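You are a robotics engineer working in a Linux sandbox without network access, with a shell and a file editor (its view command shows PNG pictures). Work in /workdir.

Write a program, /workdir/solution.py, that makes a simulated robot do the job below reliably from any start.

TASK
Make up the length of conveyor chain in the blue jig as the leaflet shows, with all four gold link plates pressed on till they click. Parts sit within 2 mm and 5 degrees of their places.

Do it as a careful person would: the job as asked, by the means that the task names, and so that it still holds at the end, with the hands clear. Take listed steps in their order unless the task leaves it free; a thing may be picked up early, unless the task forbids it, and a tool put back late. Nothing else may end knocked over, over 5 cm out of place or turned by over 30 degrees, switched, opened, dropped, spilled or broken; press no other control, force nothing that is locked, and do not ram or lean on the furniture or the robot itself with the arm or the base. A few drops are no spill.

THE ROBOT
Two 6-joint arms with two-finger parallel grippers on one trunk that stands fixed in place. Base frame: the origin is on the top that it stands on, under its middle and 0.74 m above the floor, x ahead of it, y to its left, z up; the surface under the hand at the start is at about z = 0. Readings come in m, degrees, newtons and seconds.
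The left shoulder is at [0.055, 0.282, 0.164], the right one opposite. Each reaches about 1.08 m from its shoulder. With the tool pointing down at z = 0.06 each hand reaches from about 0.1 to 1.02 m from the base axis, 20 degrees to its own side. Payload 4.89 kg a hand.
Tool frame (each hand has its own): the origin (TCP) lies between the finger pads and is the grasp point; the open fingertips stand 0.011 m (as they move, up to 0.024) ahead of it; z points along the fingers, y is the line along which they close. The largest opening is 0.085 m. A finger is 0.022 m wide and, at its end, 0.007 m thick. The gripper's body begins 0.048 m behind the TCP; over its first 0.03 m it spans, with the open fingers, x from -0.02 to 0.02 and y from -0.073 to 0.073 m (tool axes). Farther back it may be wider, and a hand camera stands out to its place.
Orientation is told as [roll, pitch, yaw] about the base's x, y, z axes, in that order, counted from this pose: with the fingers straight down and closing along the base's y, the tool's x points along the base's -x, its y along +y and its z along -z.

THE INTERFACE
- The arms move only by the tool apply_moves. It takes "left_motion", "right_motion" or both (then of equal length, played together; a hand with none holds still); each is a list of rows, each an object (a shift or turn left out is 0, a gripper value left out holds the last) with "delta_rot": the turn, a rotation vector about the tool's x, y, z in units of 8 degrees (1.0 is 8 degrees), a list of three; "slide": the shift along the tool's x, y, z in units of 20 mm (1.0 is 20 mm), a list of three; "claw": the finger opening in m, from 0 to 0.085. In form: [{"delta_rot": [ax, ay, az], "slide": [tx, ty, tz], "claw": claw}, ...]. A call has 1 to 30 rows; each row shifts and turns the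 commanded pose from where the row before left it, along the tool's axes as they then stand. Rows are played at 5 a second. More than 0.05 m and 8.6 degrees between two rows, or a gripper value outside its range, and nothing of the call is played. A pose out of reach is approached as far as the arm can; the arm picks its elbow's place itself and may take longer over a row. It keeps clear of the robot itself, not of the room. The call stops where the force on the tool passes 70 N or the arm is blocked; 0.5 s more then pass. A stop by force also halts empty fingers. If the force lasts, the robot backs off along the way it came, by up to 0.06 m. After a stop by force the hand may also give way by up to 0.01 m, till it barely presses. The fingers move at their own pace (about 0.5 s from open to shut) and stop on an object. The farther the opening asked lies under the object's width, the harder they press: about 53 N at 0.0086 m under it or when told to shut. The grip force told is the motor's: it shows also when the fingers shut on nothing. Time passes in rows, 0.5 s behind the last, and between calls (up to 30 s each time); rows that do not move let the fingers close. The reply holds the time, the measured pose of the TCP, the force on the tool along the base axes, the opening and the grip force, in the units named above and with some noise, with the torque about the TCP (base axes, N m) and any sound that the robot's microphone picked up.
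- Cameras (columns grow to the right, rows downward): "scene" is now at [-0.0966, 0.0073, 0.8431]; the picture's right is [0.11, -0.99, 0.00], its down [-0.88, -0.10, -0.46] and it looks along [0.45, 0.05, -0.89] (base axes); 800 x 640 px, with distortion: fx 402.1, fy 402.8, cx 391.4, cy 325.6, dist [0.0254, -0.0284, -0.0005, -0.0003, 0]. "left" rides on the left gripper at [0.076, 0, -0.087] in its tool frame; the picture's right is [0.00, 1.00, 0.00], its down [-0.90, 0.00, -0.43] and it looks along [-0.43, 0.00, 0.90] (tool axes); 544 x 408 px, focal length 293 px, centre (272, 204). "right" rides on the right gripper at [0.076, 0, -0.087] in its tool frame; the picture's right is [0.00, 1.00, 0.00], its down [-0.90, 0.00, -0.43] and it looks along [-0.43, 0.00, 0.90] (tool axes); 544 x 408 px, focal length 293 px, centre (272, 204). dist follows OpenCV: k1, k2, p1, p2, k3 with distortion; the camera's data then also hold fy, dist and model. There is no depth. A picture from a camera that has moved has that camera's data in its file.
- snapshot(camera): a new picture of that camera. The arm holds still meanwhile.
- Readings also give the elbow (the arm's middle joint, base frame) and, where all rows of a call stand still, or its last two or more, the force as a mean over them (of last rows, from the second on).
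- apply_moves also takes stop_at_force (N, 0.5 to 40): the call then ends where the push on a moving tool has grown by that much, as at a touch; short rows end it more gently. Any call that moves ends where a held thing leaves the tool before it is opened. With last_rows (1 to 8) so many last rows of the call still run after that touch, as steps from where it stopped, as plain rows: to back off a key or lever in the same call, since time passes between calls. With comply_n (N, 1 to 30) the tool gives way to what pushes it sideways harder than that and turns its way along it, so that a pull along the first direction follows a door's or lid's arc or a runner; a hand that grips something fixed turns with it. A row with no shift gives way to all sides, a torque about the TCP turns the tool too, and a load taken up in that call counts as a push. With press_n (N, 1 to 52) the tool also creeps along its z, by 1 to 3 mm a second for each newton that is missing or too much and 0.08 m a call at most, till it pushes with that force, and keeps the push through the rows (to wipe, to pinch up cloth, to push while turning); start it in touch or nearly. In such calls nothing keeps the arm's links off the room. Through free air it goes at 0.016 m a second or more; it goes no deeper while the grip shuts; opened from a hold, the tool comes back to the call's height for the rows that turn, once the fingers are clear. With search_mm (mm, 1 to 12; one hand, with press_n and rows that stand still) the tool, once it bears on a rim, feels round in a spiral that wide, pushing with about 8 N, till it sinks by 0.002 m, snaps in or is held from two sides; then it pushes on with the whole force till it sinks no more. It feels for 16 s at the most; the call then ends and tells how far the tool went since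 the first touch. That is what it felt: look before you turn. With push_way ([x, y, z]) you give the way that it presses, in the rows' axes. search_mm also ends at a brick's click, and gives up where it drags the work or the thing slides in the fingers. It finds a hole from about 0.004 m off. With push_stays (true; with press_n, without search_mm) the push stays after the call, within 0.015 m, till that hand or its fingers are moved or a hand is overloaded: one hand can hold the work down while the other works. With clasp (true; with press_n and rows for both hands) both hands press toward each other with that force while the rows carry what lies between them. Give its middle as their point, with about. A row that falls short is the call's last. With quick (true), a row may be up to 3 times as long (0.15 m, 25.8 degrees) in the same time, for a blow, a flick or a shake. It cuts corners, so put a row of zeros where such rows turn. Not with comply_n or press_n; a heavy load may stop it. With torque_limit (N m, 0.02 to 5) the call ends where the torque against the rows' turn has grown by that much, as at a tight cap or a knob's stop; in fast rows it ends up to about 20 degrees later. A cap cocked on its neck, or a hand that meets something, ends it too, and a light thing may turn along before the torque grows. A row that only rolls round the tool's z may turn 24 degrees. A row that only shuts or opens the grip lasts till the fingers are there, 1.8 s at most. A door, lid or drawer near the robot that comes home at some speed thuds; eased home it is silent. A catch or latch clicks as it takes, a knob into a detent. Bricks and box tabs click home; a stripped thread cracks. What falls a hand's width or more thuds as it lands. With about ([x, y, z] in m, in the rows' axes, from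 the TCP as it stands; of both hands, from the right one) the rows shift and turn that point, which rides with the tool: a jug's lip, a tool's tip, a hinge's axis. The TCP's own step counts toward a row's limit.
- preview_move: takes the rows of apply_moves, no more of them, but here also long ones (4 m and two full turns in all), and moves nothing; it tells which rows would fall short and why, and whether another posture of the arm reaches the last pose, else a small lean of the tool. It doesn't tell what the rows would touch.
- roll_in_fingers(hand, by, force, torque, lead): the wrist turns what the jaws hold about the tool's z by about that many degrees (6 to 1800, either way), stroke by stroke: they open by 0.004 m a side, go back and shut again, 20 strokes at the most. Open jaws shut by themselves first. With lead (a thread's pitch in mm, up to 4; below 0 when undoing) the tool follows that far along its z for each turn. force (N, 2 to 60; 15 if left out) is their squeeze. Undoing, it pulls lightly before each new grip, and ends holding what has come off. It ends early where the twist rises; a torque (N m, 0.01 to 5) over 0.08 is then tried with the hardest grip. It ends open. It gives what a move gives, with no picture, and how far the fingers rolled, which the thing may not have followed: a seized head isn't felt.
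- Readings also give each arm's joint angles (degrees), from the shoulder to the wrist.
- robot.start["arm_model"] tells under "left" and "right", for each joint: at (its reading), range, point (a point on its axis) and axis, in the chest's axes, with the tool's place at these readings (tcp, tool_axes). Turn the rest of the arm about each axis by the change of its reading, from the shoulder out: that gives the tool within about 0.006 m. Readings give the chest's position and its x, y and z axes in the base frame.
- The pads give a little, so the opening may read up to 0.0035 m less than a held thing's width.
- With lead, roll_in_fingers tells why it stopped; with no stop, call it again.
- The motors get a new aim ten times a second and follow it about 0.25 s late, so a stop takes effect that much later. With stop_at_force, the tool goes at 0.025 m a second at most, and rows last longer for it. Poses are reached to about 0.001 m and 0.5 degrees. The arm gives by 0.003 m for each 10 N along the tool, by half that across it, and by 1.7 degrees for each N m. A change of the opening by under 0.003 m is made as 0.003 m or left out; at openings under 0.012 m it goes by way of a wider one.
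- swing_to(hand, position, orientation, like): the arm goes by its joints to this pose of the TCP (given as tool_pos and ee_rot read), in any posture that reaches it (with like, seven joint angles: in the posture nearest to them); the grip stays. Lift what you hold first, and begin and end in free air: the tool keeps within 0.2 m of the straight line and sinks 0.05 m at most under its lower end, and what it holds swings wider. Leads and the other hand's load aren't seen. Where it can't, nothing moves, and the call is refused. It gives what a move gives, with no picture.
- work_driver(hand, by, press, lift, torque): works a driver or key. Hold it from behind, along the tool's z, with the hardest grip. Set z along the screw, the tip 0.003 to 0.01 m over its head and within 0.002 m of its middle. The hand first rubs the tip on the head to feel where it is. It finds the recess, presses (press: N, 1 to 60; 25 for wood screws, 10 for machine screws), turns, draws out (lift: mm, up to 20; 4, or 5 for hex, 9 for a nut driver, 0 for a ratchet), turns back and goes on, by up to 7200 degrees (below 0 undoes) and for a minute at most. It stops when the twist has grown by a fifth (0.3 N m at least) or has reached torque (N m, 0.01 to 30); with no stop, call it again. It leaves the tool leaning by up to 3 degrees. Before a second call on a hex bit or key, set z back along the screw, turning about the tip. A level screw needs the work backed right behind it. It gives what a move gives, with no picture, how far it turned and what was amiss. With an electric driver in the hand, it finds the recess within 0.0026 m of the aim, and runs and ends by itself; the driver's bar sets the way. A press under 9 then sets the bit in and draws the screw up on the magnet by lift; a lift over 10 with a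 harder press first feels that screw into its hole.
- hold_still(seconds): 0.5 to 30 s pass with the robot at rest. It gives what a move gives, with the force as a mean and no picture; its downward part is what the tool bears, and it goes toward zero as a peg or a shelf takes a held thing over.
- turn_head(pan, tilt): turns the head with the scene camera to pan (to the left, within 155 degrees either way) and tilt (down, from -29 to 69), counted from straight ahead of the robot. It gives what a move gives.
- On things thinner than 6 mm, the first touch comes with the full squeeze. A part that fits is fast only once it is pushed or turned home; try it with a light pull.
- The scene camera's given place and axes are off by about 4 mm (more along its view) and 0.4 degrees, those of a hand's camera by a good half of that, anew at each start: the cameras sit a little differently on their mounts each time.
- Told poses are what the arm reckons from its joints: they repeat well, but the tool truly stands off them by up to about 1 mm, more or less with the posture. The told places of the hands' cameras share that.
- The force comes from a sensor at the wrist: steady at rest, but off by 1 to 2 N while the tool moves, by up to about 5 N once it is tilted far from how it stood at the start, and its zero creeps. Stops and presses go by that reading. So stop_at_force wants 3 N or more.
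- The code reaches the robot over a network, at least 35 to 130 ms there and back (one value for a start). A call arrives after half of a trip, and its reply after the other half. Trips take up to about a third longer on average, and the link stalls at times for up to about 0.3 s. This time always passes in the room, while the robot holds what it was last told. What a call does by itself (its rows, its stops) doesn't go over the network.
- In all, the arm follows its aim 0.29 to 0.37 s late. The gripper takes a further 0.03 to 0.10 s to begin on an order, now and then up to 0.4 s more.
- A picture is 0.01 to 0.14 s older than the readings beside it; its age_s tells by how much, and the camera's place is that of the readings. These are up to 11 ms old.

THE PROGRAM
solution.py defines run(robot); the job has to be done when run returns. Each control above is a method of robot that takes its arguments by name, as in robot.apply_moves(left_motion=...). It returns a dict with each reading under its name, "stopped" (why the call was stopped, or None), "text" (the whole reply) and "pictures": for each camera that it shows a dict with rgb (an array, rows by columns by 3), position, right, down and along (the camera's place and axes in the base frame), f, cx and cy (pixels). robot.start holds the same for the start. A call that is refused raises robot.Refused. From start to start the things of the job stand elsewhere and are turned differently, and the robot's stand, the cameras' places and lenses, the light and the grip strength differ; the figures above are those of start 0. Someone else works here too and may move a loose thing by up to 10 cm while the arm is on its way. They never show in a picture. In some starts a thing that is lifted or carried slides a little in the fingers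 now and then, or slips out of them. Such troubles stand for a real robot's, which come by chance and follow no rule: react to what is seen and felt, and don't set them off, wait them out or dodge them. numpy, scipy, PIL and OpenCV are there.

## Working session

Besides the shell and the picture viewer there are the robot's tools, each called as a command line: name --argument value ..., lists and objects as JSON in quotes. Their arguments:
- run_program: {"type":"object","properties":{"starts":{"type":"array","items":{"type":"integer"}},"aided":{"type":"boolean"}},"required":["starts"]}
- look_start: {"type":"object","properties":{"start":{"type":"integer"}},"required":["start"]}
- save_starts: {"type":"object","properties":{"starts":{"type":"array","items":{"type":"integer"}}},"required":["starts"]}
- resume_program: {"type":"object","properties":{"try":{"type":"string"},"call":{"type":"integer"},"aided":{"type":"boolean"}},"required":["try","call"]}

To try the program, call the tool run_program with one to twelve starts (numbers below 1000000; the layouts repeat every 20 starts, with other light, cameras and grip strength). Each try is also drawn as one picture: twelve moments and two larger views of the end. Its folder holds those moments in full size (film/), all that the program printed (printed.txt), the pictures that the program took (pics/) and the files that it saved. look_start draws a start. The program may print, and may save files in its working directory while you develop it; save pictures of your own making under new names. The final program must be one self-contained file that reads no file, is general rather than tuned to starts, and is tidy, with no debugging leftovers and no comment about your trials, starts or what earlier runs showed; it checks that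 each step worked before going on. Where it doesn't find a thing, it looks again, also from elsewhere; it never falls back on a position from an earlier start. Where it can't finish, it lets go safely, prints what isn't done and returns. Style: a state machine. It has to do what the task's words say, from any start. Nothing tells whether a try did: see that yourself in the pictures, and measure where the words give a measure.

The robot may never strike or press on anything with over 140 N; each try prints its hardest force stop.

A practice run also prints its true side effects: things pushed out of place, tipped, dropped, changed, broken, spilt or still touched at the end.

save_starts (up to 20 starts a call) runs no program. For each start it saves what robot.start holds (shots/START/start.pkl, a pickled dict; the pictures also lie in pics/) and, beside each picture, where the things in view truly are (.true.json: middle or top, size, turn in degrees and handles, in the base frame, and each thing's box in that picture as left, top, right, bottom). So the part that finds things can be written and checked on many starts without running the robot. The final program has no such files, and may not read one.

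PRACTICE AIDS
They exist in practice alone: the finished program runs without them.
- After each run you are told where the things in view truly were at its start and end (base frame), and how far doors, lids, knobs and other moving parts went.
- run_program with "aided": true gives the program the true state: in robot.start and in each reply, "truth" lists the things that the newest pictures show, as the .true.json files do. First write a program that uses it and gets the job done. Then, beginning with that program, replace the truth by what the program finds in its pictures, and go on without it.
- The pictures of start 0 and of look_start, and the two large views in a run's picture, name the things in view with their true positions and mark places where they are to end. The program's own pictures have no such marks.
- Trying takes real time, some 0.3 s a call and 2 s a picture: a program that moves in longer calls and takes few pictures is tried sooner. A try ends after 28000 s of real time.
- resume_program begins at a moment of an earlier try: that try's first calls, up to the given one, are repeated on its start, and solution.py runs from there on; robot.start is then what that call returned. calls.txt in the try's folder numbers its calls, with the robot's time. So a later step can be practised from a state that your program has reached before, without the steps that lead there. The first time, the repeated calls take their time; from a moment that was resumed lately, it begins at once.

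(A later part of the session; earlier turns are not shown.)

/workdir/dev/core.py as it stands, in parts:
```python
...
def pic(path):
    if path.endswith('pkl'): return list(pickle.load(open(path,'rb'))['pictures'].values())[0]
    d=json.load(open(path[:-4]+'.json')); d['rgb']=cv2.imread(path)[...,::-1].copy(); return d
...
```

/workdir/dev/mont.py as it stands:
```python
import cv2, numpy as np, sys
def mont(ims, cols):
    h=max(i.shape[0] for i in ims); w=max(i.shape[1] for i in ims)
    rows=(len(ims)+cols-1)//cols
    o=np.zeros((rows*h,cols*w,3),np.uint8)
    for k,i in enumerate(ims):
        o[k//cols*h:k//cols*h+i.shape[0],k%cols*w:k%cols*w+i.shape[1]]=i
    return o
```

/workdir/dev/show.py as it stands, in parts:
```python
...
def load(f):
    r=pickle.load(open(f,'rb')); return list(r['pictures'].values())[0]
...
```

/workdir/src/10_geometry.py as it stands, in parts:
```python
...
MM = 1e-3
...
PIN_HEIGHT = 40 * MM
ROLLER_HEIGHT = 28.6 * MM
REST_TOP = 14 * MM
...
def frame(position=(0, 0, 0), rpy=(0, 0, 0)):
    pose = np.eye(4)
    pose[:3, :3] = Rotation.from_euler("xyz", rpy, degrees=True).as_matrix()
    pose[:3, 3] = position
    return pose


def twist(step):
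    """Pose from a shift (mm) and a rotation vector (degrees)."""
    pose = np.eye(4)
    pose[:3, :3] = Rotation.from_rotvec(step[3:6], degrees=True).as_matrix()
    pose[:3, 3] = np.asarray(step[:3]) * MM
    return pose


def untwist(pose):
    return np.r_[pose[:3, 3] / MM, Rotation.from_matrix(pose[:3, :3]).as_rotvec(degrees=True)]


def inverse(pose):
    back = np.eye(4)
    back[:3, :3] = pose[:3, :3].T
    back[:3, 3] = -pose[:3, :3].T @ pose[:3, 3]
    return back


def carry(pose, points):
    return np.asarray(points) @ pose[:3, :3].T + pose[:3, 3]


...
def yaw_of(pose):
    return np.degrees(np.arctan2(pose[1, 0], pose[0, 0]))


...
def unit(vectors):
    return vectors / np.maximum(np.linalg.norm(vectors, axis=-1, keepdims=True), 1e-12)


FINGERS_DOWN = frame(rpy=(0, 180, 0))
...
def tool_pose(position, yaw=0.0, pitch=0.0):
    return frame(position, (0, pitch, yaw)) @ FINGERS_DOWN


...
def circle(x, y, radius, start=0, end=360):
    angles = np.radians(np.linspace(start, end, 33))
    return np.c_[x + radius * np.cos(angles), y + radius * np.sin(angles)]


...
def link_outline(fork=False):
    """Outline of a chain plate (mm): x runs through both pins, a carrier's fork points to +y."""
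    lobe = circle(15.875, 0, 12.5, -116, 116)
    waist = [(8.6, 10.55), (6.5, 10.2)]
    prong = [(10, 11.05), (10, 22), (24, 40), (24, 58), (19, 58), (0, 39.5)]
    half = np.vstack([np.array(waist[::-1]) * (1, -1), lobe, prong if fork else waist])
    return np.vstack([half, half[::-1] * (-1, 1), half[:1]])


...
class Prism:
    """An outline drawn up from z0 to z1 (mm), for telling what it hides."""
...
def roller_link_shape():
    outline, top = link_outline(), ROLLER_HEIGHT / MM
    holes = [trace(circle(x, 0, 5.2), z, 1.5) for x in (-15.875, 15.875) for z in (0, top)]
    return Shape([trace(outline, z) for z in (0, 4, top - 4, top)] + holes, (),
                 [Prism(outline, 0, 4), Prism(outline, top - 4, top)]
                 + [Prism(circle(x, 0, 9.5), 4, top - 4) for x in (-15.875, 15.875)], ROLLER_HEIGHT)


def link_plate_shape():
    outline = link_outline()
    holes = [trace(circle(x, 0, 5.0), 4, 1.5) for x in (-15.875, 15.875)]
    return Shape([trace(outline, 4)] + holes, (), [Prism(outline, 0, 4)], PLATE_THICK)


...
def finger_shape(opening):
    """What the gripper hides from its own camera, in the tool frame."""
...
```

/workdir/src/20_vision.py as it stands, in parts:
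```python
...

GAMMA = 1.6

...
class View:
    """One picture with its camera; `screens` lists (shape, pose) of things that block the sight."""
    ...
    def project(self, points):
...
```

```bash
cd /workdir; sed -i 's/^GAMMA = 1.6/GAMMA = 2.2/' src/20_vision.py
python3 - <<'E'
s=open('src/10_geometry.py').read()
s=s.replace("waist = [(8.6, 10.55), (6.5, 10.2)]","waist = [(8.6, 10.55), (6.5, 10.07)]")
s=s.replace("prong = [(10, 11.05), (10, 22), (24, 40), (24, 58), (19, 58), (0, 39.5)]","prong = [(10, 11.05), (10, 22), (24, 40.1), (24, 58.1), (19, 58.1), (0, 39.3)]")
s=s.replace("circle(x, 0, 5.2), z, 1.5)","circle(x, 0, 5.3), z, 1.5)").replace("circle(x, 0, 5.0), 4, 1.5)","circle(x, 0, 5.17), 4, 1.5)")
s=s.replace("(0, 4, top - 4, top)","(0, 4.5, top - 4.5, top)").replace("[Prism(outline, 0, 4), Prism(outline, top - 4, top)]","[Prism(outline, 0, 4.5), Prism(outline, top - 4.5, top)]").replace("9.5), 4, top - 4)","9.5), 4.5, top - 4.5)")
s=s.replace("ROLLER_HEIGHT = 28.6","ROLLER_HEIGHT = 28.55")
open('src/10_geometry.py','w').write(s)
E
cat > src/40_arm.py <<'E'

# ---------------------------------------------------------------------------------- arms

UPPER_ARM, FOREARM, WRIST, HAND, WRIST_OFFSET = 0.425, 0.392, 0.1, 0.242, 0.134
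NEAREST_REACH = 0.245
ROLL_LIMIT = 170.0
UP = np.array([0.0, 0.0, 1.0])


def beads(a, b, radius, count):
    """A rod as a row of spheres (x, y, z, radius)."""
    return np.linspace((*a, radius), (*b, radius), count)


def gap_between(spheres, others):
    apart = np.linalg.norm(spheres[:, None, :3] - others[None, :, :3], axis=2)
    return (apart - spheres[:, None, 3] - others[None, :, 3]).min()


MAST = np.vstack([beads((0, 0, 0.01), (0, 0, 0.03), 0.055, 2), beads((-0.05, 0, 0.1), (0.04, 0, 0.1), 0.025, 5),
                  beads((0, 0, 0.1), (-0.08, 0, 0.8), 0.022, 24)])
GRIPPER = np.vstack([beads((0, 0, -0.245), (0, 0, -0.16), 0.043, 4), beads((0, 0, -0.14), (0, 0, -0.085), 0.039, 3),
                     beads((0, -0.045, -0.06), (0, 0.045, -0.06), 0.024, 5),
                     beads((0, -0.025, -0.02), (0, 0.025, -0.02), 0.018, 3),
                     beads((0, -0.018, 0.01), (0, 0.018, 0.01), 0.014, 3),
                     beads((0.08, 0, -0.097), (0.05, 0, -0.11), 0.02, 2), [(-0.04, 0, -0.1, 0.02)]])


class Setback(Exception):
    """A step did not go as planned; the text says how."""


class Arm:
    """One arm: its kinematics with the elbow up, and the moves and pictures of its hand."""

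    def __init__(self, robot, hand):
        self.robot, self.hand = robot, hand
        self.inward = -1 if hand == "left" else 1
        self.shoulder = np.add(robot.start["chest position"], robot.start["arm_model"][hand]["point"][0])
        self.reply = robot.start
        self.aim = self.pose
        self.told_mount = inverse(self.pose) @ View(robot.start["pictures"][hand]).told
        self.mount_error = np.eye(4)
        self.jig = None

    # readings

    @property
    def pose(self):
        return frame(self.reply[f"{self.hand}_tool_pos"], self.reply[f"{self.hand}_ee_rot"]) @ FINGERS_DOWN

    @property
    def opening(self):
        return self.reply[f"{self.hand}_grip_width"]

    @property
    def squeeze(self):
        return self.reply[f"{self.hand}_gripper_force"]

    @property
    def force(self):
        return np.array(self.reply[f"{self.hand}_force"])

    def look(self, screens=()):
        """A picture from the hand's camera; `view.tool` is the tool's pose at that moment."""
        view = View(self.robot.snapshot(camera=self.hand)["pictures"][self.hand], self.mount_error, screens)
        view.tool = view.told @ inverse(self.told_mount)
        view.screens.append((finger_shape(self.opening), view.tool))
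        return view

    # kinematics

    def heading(self, point):
        """The direction in which the arm points while its wrist is over this point."""
        dx, dy = point[:2] - self.shoulder[:2]
        offset = np.arcsin(min(1.0, WRIST_OFFSET / np.hypot(dx, dy)))
        return np.degrees(np.arctan2(dy, dx) - self.inward * offset) if dx > 0 else \
            self.inward * ((np.degrees(self.inward * np.arctan2(dy, dx) - offset) + 200) % 360 - 200)

    def roll(self, pose):
        """The last joint's angle, signed so that it grows as the tool's yaw falls."""
        heading = np.radians(self.heading(carry(pose, (0, 0, -HAND))))
        level = unit(np.cross(pose[:3, 2], (-np.sin(heading), np.cos(heading), 0)))
        return np.degrees(np.arctan2(level @ pose[:3, 1], -level @ pose[:3, 0]))

    def body(self, pose):
        """The whole arm as spheres, the gripper's last, or None where the pose is out of reach."""
        wrist = carry(pose, (0, 0, -HAND))
        heading = np.radians(self.heading(wrist))
        ahead = np.array([np.cos(heading), np.sin(heading), 0])
        left = np.cross(UP, ahead)
        inner = self.inward * left
        knuckle = wrist - WRIST * unit(np.cross(pose[:3, 2], left))
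        out, rise = (knuckle - self.shoulder) @ ahead, knuckle[2] - self.shoulder[2]
        span = np.hypot(out, rise)
        near = min(np.hypot(*(point - self.shoulder)[:2]) for point in (wrist, pose[:3, 3]))
        if near < NEAREST_REACH or not 0.125 < span < UPPER_ARM + FOREARM - 0.006:
            return None
        lift = np.arctan2(rise, out) + np.arccos((UPPER_ARM ** 2 + span ** 2 - FOREARM ** 2) / (2 * UPPER_ARM * span))
        elbow = self.shoulder + UPPER_ARM * (np.cos(lift) * ahead + np.sin(lift) * UP)
        forearm_end = knuckle - 0.127 * inner
        return np.vstack([
            [(*self.shoulder[:2], 0.0, 0.095)], beads(self.shoulder - 0.1 * UP, self.shoulder + 0.02 * UP, 0.063, 4),
            beads(self.shoulder, self.shoulder + 0.155 * inner, 0.063, 5),
            beads(self.shoulder + 0.138 * inner, elbow + 0.138 * inner, 0.054, 12),
            beads(elbow + 0.155 * inner, elbow, 0.063, 5), beads(elbow, forearm_end, 0.045, 12),
            beads(forearm_end - 0.015 * inner, knuckle, 0.045, 5), beads(knuckle - 0.15 * (wrist - knuckle), wrist, 0.045, 4),
            np.c_[carry(pose, GRIPPER[:, :3]), GRIPPER[:, 3]]])

    def parked(self, pan):
        """A resting pose with the arm swung outward by `pan` degrees."""
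        heading = -self.inward * pan
        spot = carry(frame((*self.shoulder[:2], 0), (0, 0, heading)), (0.48, self.inward * WRIST_OFFSET, 0.33))
        return tool_pose(spot, heading)

    def course(self, waypoints, start, goal, pace):
        """Poses along straight legs through the waypoints, with the last joint turning evenly."""
        def split(pose):
            lean = Rotation.align_vectors([pose[:3, 2]], [-UP])[0]
            yaw = yaw_of(lean.as_matrix().T @ (pose @ FINGERS_DOWN)[:3, :3])
            return np.r_[lean.as_rotvec(degrees=True), (self.heading(pose[:3, 3]) - yaw + 180) % 360 - 180]

        corners = np.array([start[:3, 3], *waypoints, goal[:3, 3]])
        run = np.r_[0, np.cumsum(np.linalg.norm(np.diff(corners, axis=0), axis=1) + 1e-9)]
        first, last = split(start), split(goal)
        count = int(max(run[-1] / pace, np.linalg.norm(last - first) / 7)) + 1
        poses = []
        for share in np.linspace(0, 1, count + 1)[1:]:
            spot = np.array([np.interp(share * run[-1], run, corners[:, axis]) for axis in range(3)])
            *lean, roll = first + share * (last - first)
            poses.append(frame(spot) @ twist([0, 0, 0, *lean]) @ tool_pose((0, 0, 0), self.heading(spot) - roll))
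        return poses

    # moves

    def play(self, rows, **options):
        self.reply = self.robot.apply_moves(**{f"{self.hand}_motion": rows}, **options)
        if self.reply["stopped"] or "press_n" in options:
            self.aim = self.pose
        return self.reply["stopped"]

    def rows_to(self, goal, pace):
        """Rows for a straight move from the aim to the goal, which becomes the new aim."""
        step = untwist(inverse(self.aim) @ goal)
        count = int(max(np.linalg.norm(step[:3]) * MM / pace, np.linalg.norm(step[3:]) / 8.3)) + 1
        self.aim = goal
        return [{"slide": (twist(step * -i / count)[:3, :3] @ step[:3] / count / 20).tolist(),
                 "delta_rot": (step[3:] / count / 8).tolist()} for i in range(count)]

    def move(self, *goals, pace=0.045, claw=None, settle=1, **options):
        """Move straight from goal to goal. Returns why the move was stopped, or None."""
        rows = [row for goal in goals for row in self.rows_to(goal, pace)] + [{} for _ in range(settle)]
        if claw is not None:
            rows[0]["claw"] = claw
        for first in range(0, len(rows), 30):
            if self.play(rows[first:first + 30], **options):
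                return self.reply["stopped"]
        return None

    def go(self, *goals, within=0.0015, **options):
        """A move through free air, which has to arrive."""
        stopped = self.move(*goals, **options)
        for _ in range(3):
            miss = untwist(inverse(self.pose) @ goals[-1])
            distance, angle = np.linalg.norm(miss[:3]) * MM, np.linalg.norm(miss[3:])
            if stopped or distance > 0.008:
                self.aim = self.pose
                raise Setback(stopped or f"the {self.hand} arm fell short")
            if distance < within and angle < 0.35:
                break
            self.aim = self.pose
            stopped = self.move(goals[-1])

    def grip(self, opening):
        self.play([{"claw": float(opening)}, {}])

E
cat > dev/t2.py <<'E'
from core import *
class Fake: pass
for s in (0,4,9):
    r=Fake(); r.start=pickle.load(open(f'/workdir/shots/{s}/start.pkl','rb'))
    for h in ('left','right'):
        a=Arm(r,h); b=a.body(a.pose)
        print(h,a.heading(a.pose[:3,3]),a.roll(a.pose),r.start[h+'_joint angles'],r.start[h+'_elbow'],b[21,:3]*1000)
    if s==0: arms=[Arm(r,h) for h in ('left','right')]
a=arms[1]
for p,rpy,q in (((0.25,-0.05,0.15),(0,-50,180),[29.7,-160]),((0.4,-0.05,0.15),(0,-60,90),[4.3,-81.8]),((0.2,-0.75,0.25),(0,0,-80),[-89.4,-9.1])):
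    T=frame(p,rpy)@FINGERS_DOWN; print(a.heading(carry(T,(0,0,-HAND))),a.roll(T),q)
for a in arms:
    for pan in (100,160): print(a.hand,pan,a.parked(pan)[:3,3],a.heading(a.parked(pan)[:3,3]),a.roll(a.parked(pan)))
ims=[]
for f,ps in (('park0',[((0.4,0.55,0.25),40),((0.4,-0.55,0.25),-40)]),('park1',[((0.2,0.75,0.25),80),((0.2,-0.75,0.25),-80)])):
    v=View(pic(f'/workdir/runs/004_start0/{f}.pkl')); im=np.clip(v.image[...,::-1]*1.4,0,255).astype(np.uint8).copy()
    for sp in [a.body(tool_pose(*p)) for a,p in zip(arms,ps)]+[MAST]:
        for x in sp:
            d=(x[:3]-v.eye)@v.pose[:3,2]
            if d>0.1: cv2.circle(im,tuple(v.project(x[:3]).astype(int)),int(x[3]/d*v.focal[0]),(0,255,255),1)
    ims.append(im)
for f,ps in (('hand0',((0.42,0.2,0.1),0)),('post3',((0.4,0.55,0.3),0))):
    v=View(pic(f'/workdir/runs/004_start0/{f}.pkl')); im=cv2.resize(np.clip(v.image[...,::-1]*1.4,0,255).astype(np.uint8),None,fx=1.45,fy=1.45)
    for x in np.vstack([arms[0].body(tool_pose(*ps)),MAST]):
        d=(x[:3]-v.eye)@v.pose[:3,2]
        if d>0.1: cv2.circle(im,tuple((v.project(x[:3])*1.45).astype(int)),int(x[3]/d*v.focal[0]*1.45),(0,255,255),1)
    ims.append(im[::-1,::-1])
cv2.imwrite('/workdir/dev/a.png',mont(ims,2))
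E
cd dev; python3 t2.py
```

```text
left -2.072618146779234 -2.0706119828325944 [2.1, -7.4, 0.0, 95.8, 88.3, 90.0, 2.1] [0.005, 0.4149, 0.585] [  0.16 284.07 585.34]
right 17.712019250696585 17.712019250696585 [17.7, 16.3, 0.0, 84.5, 100.8, 90.0, 17.7] [0.171, -0.3767, 0.5719] [ 131.63 -252.26  571.82]
left 42.559358180375064 42.55935818037507 [-42.6, -4.1, 0.0, 101.6, 97.5, 90.0, -42.6] [0.042, 0.394, 0.5882] [130.73 297.7  588.08]
right 0.3666393627393955 0.3666393627393955 [0.4, 14.6, 0.0, 84.4, 99.0, 90.0, 0.4] [0.167, -0.412, 0.5751] [ 166.34 -281.12  575.48]
left -8.30293813346832 -8.302938133468318 [8.3, -1.3, 0.0, 88.7, 87.4, 90.0, 8.3] [0.0489, 0.4137, 0.5892] [ 30.37 284.63 588.89]
right 7.855395105816874 7.855395105816876 [7.8, -1.9, 0.0, 93.3, 91.4, 90.0, 7.8] [0.0449, -0.415, 0.589] [  27.38 -285.37  588.78]
29.858202968498535 -159.74616246876573 [29.7, -160]
4.377912156343711 -81.29470632175563 [4.3, -81.8]
-88.96218917123018 -8.962189171230182 [-89.4, -9.1]
left 100 [0.11 0.92 0.33] 100.0 1.269957380856931e-15
left 160 [-0.35  0.71  0.33] 160.00000000000003 2.1764927498984862e-14
right 100 [ 0.11 -0.92  0.33] -100.0 -1.269957380856931e-15
right 160 [-0.35 -0.71  0.33] -160.00000000000003 -2.1764927498984862e-14
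```

View /workdir/dev/a.png

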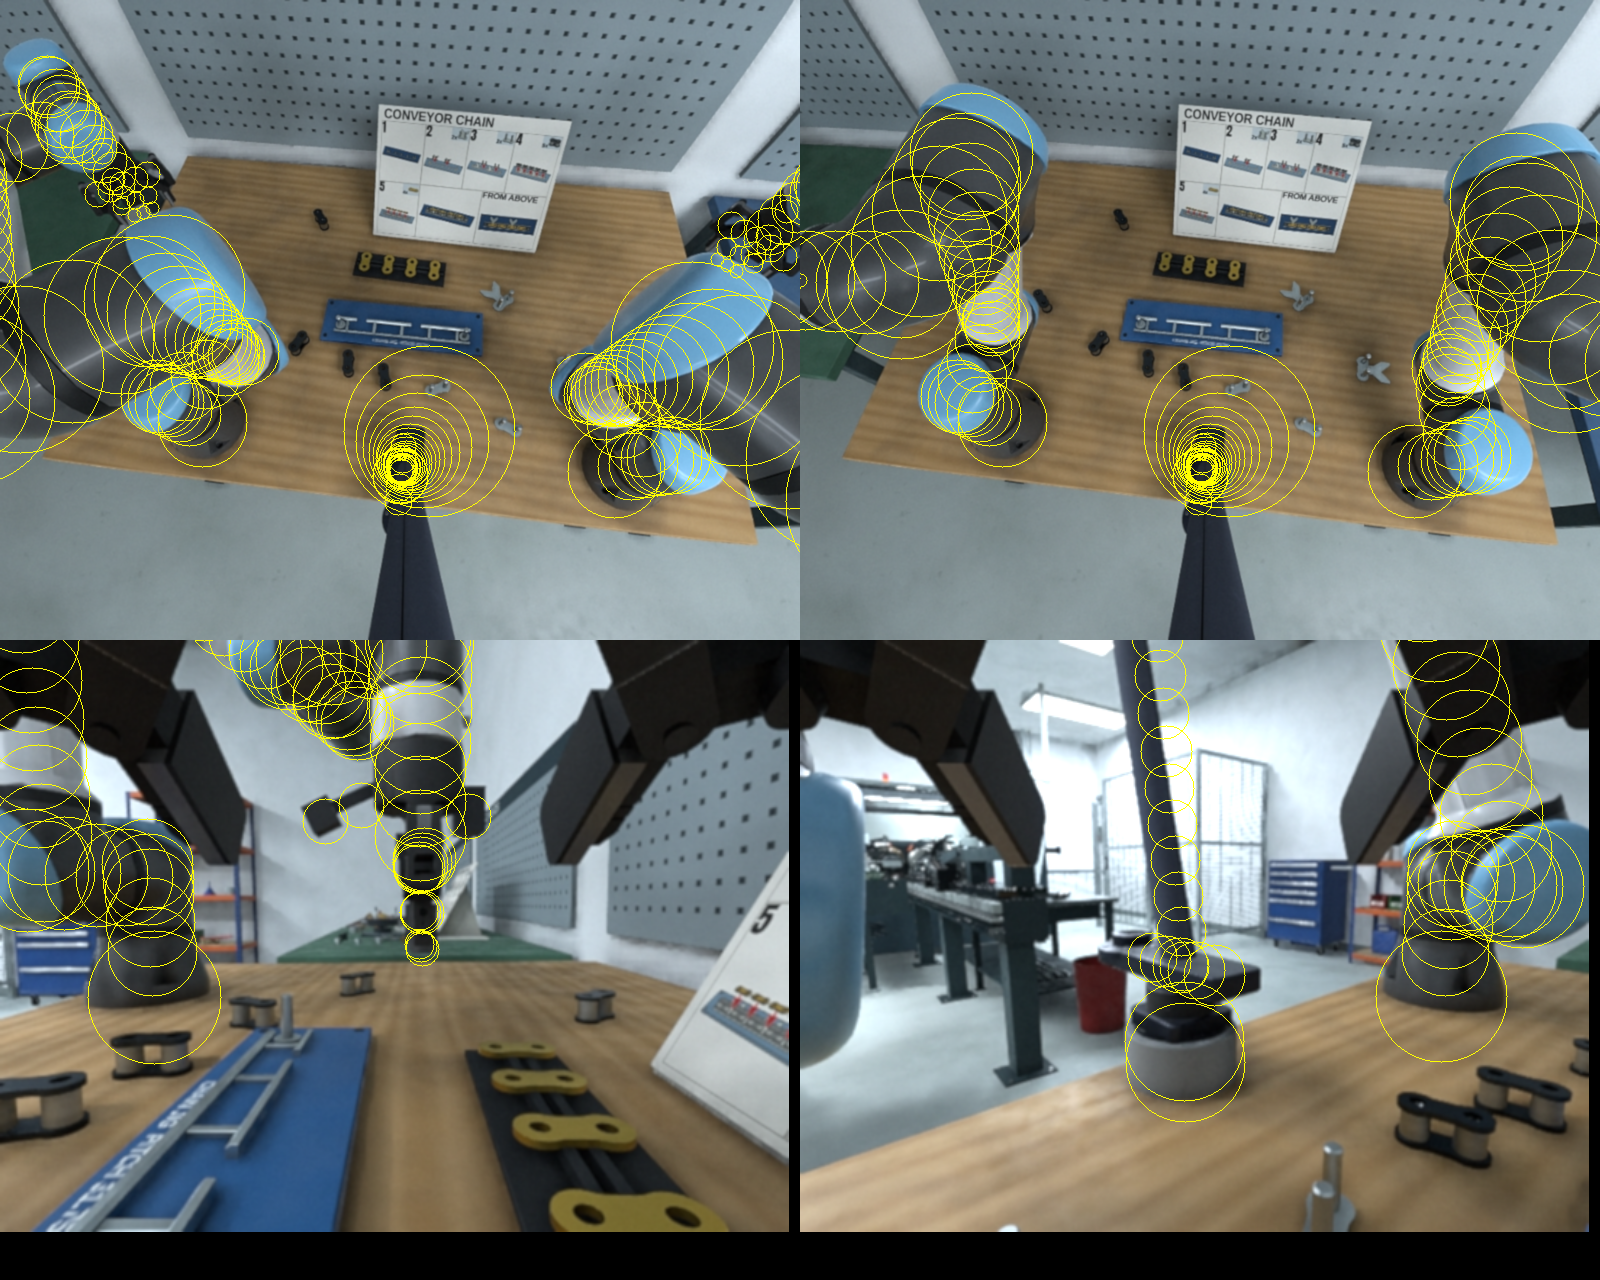

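```bash
cd /workdir; ls; ls src dev runs; cat src/10_geometry.py
```

```text
__pycache__
dev
pics
runs
shots
solution.py
src
start0
dev:
a.png
b.png
ba_jig.pkl
ba_jig.py
ba_parts.py
base.py
c.png
core.py
edge.py
geo.py
he.pkl
he.py
m0.png
m1.png
m2.png
mont.py
show.py
t1.py
t2.py

runs:
002_start0
003_start20
004_start0

src:
10_geometry.py
20_vision.py
40_arm.py
"""Make up a length of conveyor chain in the blue jig, as the leaflet shows.

Order of work: carrier links into pockets 1 and 3, pin links into pockets 2 and 4, five roller
links over the pins, then four link plates, each pressed on till it clicks.

The scene camera finds things roughly. The hand cameras, calibrated on the jig, measure them by
fitting edge models: where a part lies, how it sits in the fingers, and whether it is home.
Lengths are in metres and angles in degrees. Poses are 4 x 4 matrices in the base frame.
"""
from dataclasses import dataclass, field

import cv2
import numpy as np
from scipy.optimize import least_squares
from scipy.spatial.transform import Rotation

MM = 1e-3
PITCH = 31.75 * MM
JIG_TOP = 12 * MM
PLATE_THICK = 4 * MM
PIN_HEIGHT = 40 * MM
ROLLER_HEIGHT = 28.55 * MM
REST_TOP = 14 * MM


# ---------------------------------------------------------------------------------- poses

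def frame(position=(0, 0, 0), rpy=(0, 0, 0)):
    pose = np.eye(4)
    pose[:3, :3] = Rotation.from_euler("xyz", rpy, degrees=True).as_matrix()
    pose[:3, 3] = position
    return pose


def twist(step):
    """Pose from a shift (mm) and a rotation vector (degrees)."""
    pose = np.eye(4)
    pose[:3, :3] = Rotation.from_rotvec(step[3:6], degrees=True).as_matrix()
    pose[:3, 3] = np.asarray(step[:3]) * MM
    return pose


def untwist(pose):
    return np.r_[pose[:3, 3] / MM, Rotation.from_matrix(pose[:3, :3]).as_rotvec(degrees=True)]


def inverse(pose):
    back = np.eye(4)
    back[:3, :3] = pose[:3, :3].T
    back[:3, 3] = -pose[:3, :3].T @ pose[:3, 3]
    return back


def carry(pose, points):
    return np.asarray(points) @ pose[:3, :3].T + pose[:3, 3]


def shifted(pose, dx=0.0, dy=0.0, dz=0.0):
    return frame((dx, dy, dz)) @ pose


def at_height(pose, z):
    return shifted(pose, dz=z - pose[2, 3])


def yaw_of(pose):
    return np.degrees(np.arctan2(pose[1, 0], pose[0, 0]))


def tilt_of(pose):
    return np.degrees(np.arccos(np.clip(pose[2, 2], -1, 1)))


def unit(vectors):
    return vectors / np.maximum(np.linalg.norm(vectors, axis=-1, keepdims=True), 1e-12)


FINGERS_DOWN = frame(rpy=(0, 180, 0))
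HALF_TURN = frame(rpy=(0, 0, 180))


def tool_pose(position, yaw=0.0, pitch=0.0):
    return frame(position, (0, pitch, yaw)) @ FINGERS_DOWN


# ---------------------------------------------------------------------------------- shapes

def circle(x, y, radius, start=0, end=360):
    angles = np.radians(np.linspace(start, end, 33))
    return np.c_[x + radius * np.cos(angles), y + radius * np.sin(angles)]


def rectangle(x0, x1, y0, y1):
    return np.array([(x0, y0), (x1, y0), (x1, y1), (x0, y1), (x0, y0)], float)


def link_outline(fork=False):
    """Outline of a chain plate (mm): x runs through both pins, a carrier's fork points to +y."""
    lobe = circle(15.875, 0, 12.5, -116, 116)
    waist = [(8.6, 10.55), (6.5, 10.07)]
    prong = [(10, 11.05), (10, 22), (24, 40.1), (24, 58.1), (19, 58.1), (0, 39.3)]
    half = np.vstack([np.array(waist[::-1]) * (1, -1), lobe, prong if fork else waist])
    return np.vstack([half, half[::-1] * (-1, 1), half[:1]])


def trace(outline, z, spacing=2.0):
    """Evenly spaced points and their tangents along a polyline at the height z (all mm)."""
    outline = np.asarray(outline, float)
    run = np.r_[0, np.cumsum(np.linalg.norm(np.diff(outline, axis=0), axis=1))]
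    count = max(2, round(run[-1] / spacing))
    stops = (np.arange(count) + 0.5) * run[-1] / count

    def along(s):
        return np.c_[np.interp(s, run, outline[:, 0]), np.interp(s, run, outline[:, 1]),
                     np.full(count, float(z))]

    return np.hstack([along(stops) * MM, unit(along(stops + 0.4) - along(stops - 0.4))])


class Prism:
    """An outline drawn up from z0 to z1 (mm), for telling what it hides."""
    CELLS = 5

    def __init__(self, outline, z0, z1):
        self.low = np.r_[outline.min(0), z0 + 0.1]
        self.high = np.r_[outline.max(0), z1 - 0.1]
        corners = np.round((outline - self.low[:2]) * self.CELLS).astype(np.int32) + 2
        inside = np.zeros(corners.max(0)[::-1] + 3, np.uint8)
        cv2.fillPoly(inside, [corners], 1)
        self.inside = cv2.erode(inside, np.ones((3, 3), np.uint8)) > 0

    def hides(self, points, eye):
        rays = eye - points
        rays[np.abs(rays) < 1e-9] = 1e-9
        a, b = (self.low - points) / rays, (self.high - points) / rays
        enter = np.maximum(np.minimum(a, b).max(1), 0.006)
        leave = np.minimum(np.maximum(a, b).min(1), 1.0)
        hidden = enter < leave
        steps = np.linspace(enter[hidden], leave[hidden], 10).T[..., None]
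        spots = points[hidden, None, :2] + steps * rays[hidden, None, :2]
        cells = np.round((spots - self.low[:2]) * self.CELLS).astype(int) + 2
        hidden[hidden] = self.inside[cells[..., 1], cells[..., 0]].any(1)
        return hidden


class Shape:
    """A rigid thing as sharp edges, upright rods (x, y, radius, z0, z1 in mm) and solid prisms."""

    def __init__(self, edges=(), rods=(), prisms=(), face=0.0):
        self.sharp = np.vstack(edges) if edges else np.zeros((0, 6))
        self.rods = rods
        self.prisms = list(prisms) + [Prism(circle(x, y, r), z0, z1) for x, y, r, z0, z1 in rods]
        self.face = face

    def edges(self, eye):
        """Points and tangents of the sharp edges and of the rods' flanks as seen from the eye."""
        found = [self.sharp]
        for x, y, radius, z0, z1 in self.rods:
            away = eye[:2] / MM - (x, y)
            if np.hypot(*away) < 0.25 * abs(eye[2] / MM - z1):
                continue
            z = np.arange(z0 + 3, z1 - 1, 3.0)
            spread = np.arccos(min(1.0, radius / np.hypot(*away)))
            for angle in np.arctan2(away[1], away[0]) + np.array([-spread, spread]):
                flank = np.tile([x + radius * np.cos(angle), y + radius * np.sin(angle)], (len(z), 1))
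                found.append(np.c_[flank * MM, z * MM, np.tile([0, 0, 1], (len(z), 1))])
        found = np.vstack(found)
        return found[:, :3], found[:, 3:]

    def hides(self, points, eye):
        hidden = np.zeros(len(points), bool)
        for prism in self.prisms:
            hidden |= prism.hides(points / MM, eye / MM)
        return hidden


def pin_link_shape(fork):
    outline = link_outline(fork)
    pins = (-15.875, 15.875)
    return Shape([trace(outline, 4)] + [trace(circle(x, 0, 3.8), 40, 1.5) for x in pins],
                 [(x, 0, 4.76, 4, 39.2) for x in pins], [Prism(outline, 0, 4)], PLATE_THICK)


def roller_link_shape():
    outline, top = link_outline(), ROLLER_HEIGHT / MM
    holes = [trace(circle(x, 0, 5.3), z, 1.5) for x in (-15.875, 15.875) for z in (0, top)]
    return Shape([trace(outline, z) for z in (0, 4.5, top - 4.5, top)] + holes, (),
                 [Prism(outline, 0, 4.5), Prism(outline, top - 4.5, top)]
                 + [Prism(circle(x, 0, 9.5), 4.5, top - 4.5) for x in (-15.875, 15.875)], ROLLER_HEIGHT)


def link_plate_shape():
    outline = link_outline()
    holes = [trace(circle(x, 0, 5.17), 4, 1.5) for x in (-15.875, 15.875)]
    return Shape([trace(outline, 4)] + holes, (), [Prism(outline, 0, 4)], PLATE_THICK)


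def jig_shape():
    """The jig's frame lies on the table under the chain's middle; x runs along the chain, from
    pocket 1 to pocket 4, and y points to the side where the forks stick out."""
    base = rectangle(-185, 185, -40, 68)
    rails = [rectangle(-155.4, 155.4, -19.1, -13)]
    rails += [rectangle(a, b, 13, 19.1) for a, b in ((-155.4, -106.5), (-84, 20.5), (43, 155.4))]
    edges = [trace(base, 11.1, 6)]
    edges += [trace([(a[0], y), (b[0], y)], 18.9, 6)
              for (a, b, *_), y in zip(rails, (-19.1, 19.1, 19.1, 19.1))]
    for side in (-1, 1):
        edges += [trace(circle(side * 174, y, 5), 12.3) for y in (-29, 57)]
        edges += [trace(circle(side * 142.875, 0, 11.1), 16, 3), trace(circle(side * 142.875, 0, 3.8), 52.1)]
        edges += [trace([(x, -10), (x, 10)], 15.5) for x in np.arange(-2, 3) * 63.5 + side * 2.93]
    posts = [Prism(circle(x, 0, 5.2), 16, 51) for x in (-142.875, 142.875)]
    return Shape(edges, (), posts, JIG_TOP)


def fingertip_reach(opening):
    """How far the fingertips stand ahead of the TCP; they swing on an arc as they close."""
    return np.interp(opening, (0, 0.015, 0.03, 0.04, 0.05, 0.06, 0.07, 0.085),
                     (0.024, 0.0243, 0.0235, 0.0224, 0.0208, 0.0187, 0.016, 0.0109))


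def finger_shape(opening):
    """What the gripper hides from its own camera, in the tool frame."""
    half, tip = opening / 2 / MM - 0.7, fingertip_reach(opening) / MM + 0.7
    boxes = [(12.2, half, half + 10, tip - 40, tip), (10, half, half + 18, tip - 45, tip - 4),
             (18, half, 80, tip - 70, tip - 33), (21, min(half, 10), 80, -90, -45)]
    return Shape(prisms=[Prism(rectangle(-x, x, side * y0, side * y1), z0, z1)
                         for x, y0, y1, z0, z1 in boxes for side in (-1, 1)])


SHAPES = {"carrier link": pin_link_shape(True), "pin link": pin_link_shape(False),
          "roller link": roller_link_shape(), "link plate": link_plate_shape()}
JIG = jig_shape()
```

```bash
cd /workdir; cat src/20_vision.py
```

```text
# ---------------------------------------------------------------------------------- vision

GAMMA = 2.2


def as_shown(light):
    return 255 * np.maximum(light, 0) ** (1 / GAMMA)


@dataclass
class Fit:
    pose: np.ndarray
    score: float
    count: int


class View:
    """One picture with its camera; `screens` lists (shape, pose) of things that block the sight."""

    def __init__(self, picture, mount_error=np.eye(4), screens=()):
        u, _, vt = np.linalg.svd(np.array([picture[k] for k in ("right", "down", "along")]).T)
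        self.told = frame(picture["position"])
        self.told[:3, :3] = u @ vt
        self.pose = self.told @ mount_error
        self.eye = self.pose[:3, 3]
        self.focal = np.array([picture["f"], picture.get("fy", picture["f"])])
        self.centre = np.array([picture["cx"], picture["cy"]]) - 0.5
        self.dist = np.array(picture.get("dist", np.zeros(5)), float)
        self.screens = list(screens)
        self.light = cv2.GaussianBlur((picture["rgb"].astype(np.float32) / 255) ** GAMMA, (0, 0), 0.7)
        self.image = as_shown(self.light)
        self.size = np.array(self.image.shape[1::-1])
        grain = np.median(np.linalg.norm(np.diff(self.image, axis=1), axis=2))
        self.faint = 1.5 + 2.0 * grain

    def project(self, points):
        local = carry(inverse(self.pose), points)
        depth = np.maximum(local[..., 2], 0.01)
        x, y = local[..., 0] / depth, local[..., 1] / depth
        k1, k2, p1, p2, k3 = self.dist
        r = np.minimum(x * x + y * y, 2.2)
        gain = 1 + r * (k1 + r * (k2 + r * k3))
        bent = np.stack([x * gain + 2 * p1 * x * y + p2 * (r + 2 * x * x),
                         y * gain + 2 * p2 * x * y + p1 * (r + 2 * y * y)], -1)
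        return bent * self.focal + self.centre

    def dropped(self, points, z):
        """Where the sight lines through the points meet the level z."""
        rays = points - self.eye
        return self.eye + rays * ((z - self.eye[2]) / np.minimum(rays[..., 2:], -1e-6))

    def sample(self, pixels):
        pixels = pixels.astype(np.float32)
        return cv2.remap(self.light, pixels[..., 0], pixels[..., 1], cv2.INTER_CUBIC,
                         borderMode=cv2.BORDER_REPLICATE)

    def shows(self, points, screens=()):
        pixels = self.project(points)
        seen = ((pixels > 3) & (pixels < self.size - 4)).all(1)
        for shape, pose in [*screens, *self.screens]:
            back = inverse(pose)
            seen[seen] = ~shape.hides(carry(back, points[seen]), carry(back, self.eye))
        return seen

    def outline(self, shape, pose):
        """The shape's edges that this camera can see: points and tangents in the shape's frame."""
        points, tangents = shape.edges(carry(inverse(pose), self.eye))
        seen = self.shows(carry(pose, points), [(shape, pose)])
        return points[seen], tangents[seen]

    def edges_near(self, pose, points, tangents, reach):
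        """For each edge point: its pixel, its normal, and the offset and strength of the colour
        step that is found along that normal."""
        pixels = self.project(carry(pose, points))
        normals = unit(self.project(carry(pose, points + 0.1 * MM * tangents)) - pixels)[:, ::-1] * (1, -1)
        offsets = np.arange(-reach - 1, reach + 1.01, 0.25)
        profile = self.sample(pixels[:, None] + normals[:, None] * offsets[:, None])
        step = np.linalg.norm(profile[:, 4:] - profile[:, :-4], axis=2)
        before, here, after = step[:, :-2], step[:, 1:-1], step[:, 2:]
        offsets = offsets[3:-3]
        shown = as_shown(profile)
        peaks = np.linalg.norm(shown[:, 5:-1] - shown[:, 1:-5], axis=2) * ((here > before) & (here >= after))
        merit = np.minimum(peaks, 3 * self.faint) * (1 + 0.002 * peaks) * np.exp(-(offsets / reach) ** 2)
        best = np.arange(len(points)), merit.argmax(1)
        bend = np.minimum(before[best] - 2 * here[best] + after[best], -1e-9)
        fine = 0.125 * np.clip((before[best] - after[best]) / bend, -1, 1)
        return pixels, normals, offsets[best[1]] + fine, peaks[best]

    def judge(self, shape, pose):
        """The share of the shape's visible edges that the picture bears out."""
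        points, tangents = self.outline(shape, pose)
        if len(points) < 20:
            return Fit(pose, 0.0, len(points))
        _, _, offsets, strength = self.edges_near(pose, points, tangents, 1.5)
        borne = np.clip(strength / self.faint - 0.7, 0, 1) * np.exp(-(offsets / 0.9) ** 2)
        return Fit(pose, float(borne.mean()), len(points))

    def fit(self, shape, guess, slack, reaches=(5, 3, 2, 1.5)):
        """Pull the shape onto the picture's edges. `slack` is how far the pose may be expected to
        differ from the guess, in mm and degrees along and about the shape's own axes."""
        step, slack = np.zeros(6), np.asarray(slack, float)
        for reach in reaches:
            pose = guess @ twist(step)
            points, tangents = self.outline(shape, pose)
            if len(points) < 20:
                break
            pixels, normals, offsets, strength = self.edges_near(pose, points, tangents, reach)
            slopes = np.stack([((self.project(carry(guess @ twist(step + nudge), points)) - pixels)
                                * normals).sum(1) / 0.01 for nudge in 0.01 * np.eye(6)], 1)
            trust, change = np.clip(strength / self.faint - 0.7, 0, 1), np.zeros(6)
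            for scale in reach * np.array([1.0, 0.6, 0.4, 0.3, 0.25]):
                weight = trust / (1 + ((offsets - slopes @ change) / scale) ** 2) ** 2
                change = np.linalg.solve(slopes.T @ (slopes * weight[:, None]) + np.diag(slack ** -2),
                                         slopes.T @ (weight * offsets) - step / slack ** 2)
            step += change
        return self.judge(shape, guess @ twist(step))

    def sweep(self, shape, guesses, radius, cell=MM, keep=4):
        """Slide each guess over the table by up to `radius`; return the best matching poses."""
        level = carry(guesses[0], (0, 0, shape.face))[2]
        middle = guesses[0][:2, 3]
        reach = int(radius / cell)
        span = int(np.abs(shape.sharp[:, :3]).max() * 1.6 / cell)
        ticks = np.arange(-reach - span, reach + span + 1) * cell
        grid = np.stack([*np.meshgrid(middle[0] + ticks, middle[1] + ticks),
                         np.full((len(ticks),) * 2, level)], -1)
        flat = cv2.GaussianBlur(as_shown(self.sample(self.project(grid))), (0, 0), 0.6)
        gy, gx = np.gradient(flat, axis=(0, 1))
        lean = ((gx + 1j * gy) ** 2).sum(2)
        lean *= np.tanh(np.sqrt(np.abs(lean)) / (2.5 * self.faint)) ** 2 / np.maximum(np.abs(lean), 1e-6)
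        fields = [cv2.GaussianBlur(part.astype(np.float32), (0, 0), 0.7) for part in (lean.real, lean.imag)]
        found = []
        for guess in guesses:
            points, tangents = shape.edges(carry(inverse(guess), self.eye))
            seen = ~shape.hides(points, carry(inverse(guess), self.eye))
            spots = self.dropped(carry(guess, points[seen]), level)[:, :2]
            ways = unit(self.dropped(carry(guess, points[seen] + MM * tangents[seen]), level)[:, :2] - spots)
            across = -(ways @ (1, 1j)) ** 2
            cells = np.clip(np.round((spots - middle) / cell).astype(int) + span, 0, 2 * span)
            match = 0
            for values, weights in zip(fields, (across.real, across.imag)):
                stencil = np.zeros((2 * span + 1,) * 2, np.float32)
                np.add.at(stencil, (cells[:, 1], cells[:, 0]), weights / len(cells))
                match = match + cv2.matchTemplate(values, stencil, cv2.TM_CCORR)
            for _ in range(2):
                _, value, _, (ix, iy) = cv2.minMaxLoc(match)
                found.append((value, shifted(guess, (ix - reach) * cell, (iy - reach) * cell)))
                cv2.circle(match, (ix, iy), 6, -1.0, -1)
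        best = []
        for _, pose in sorted(found, key=lambda item: -item[0]):
            gaps = [untwist(inverse(other) @ pose) for other in best]
            if all(np.linalg.norm(gap[:3]) > 4 * cell / MM or np.linalg.norm(gap[3:]) > 12 for gap in gaps):
                best.append(pose)
            if len(best) == keep:
                break
        return best
```

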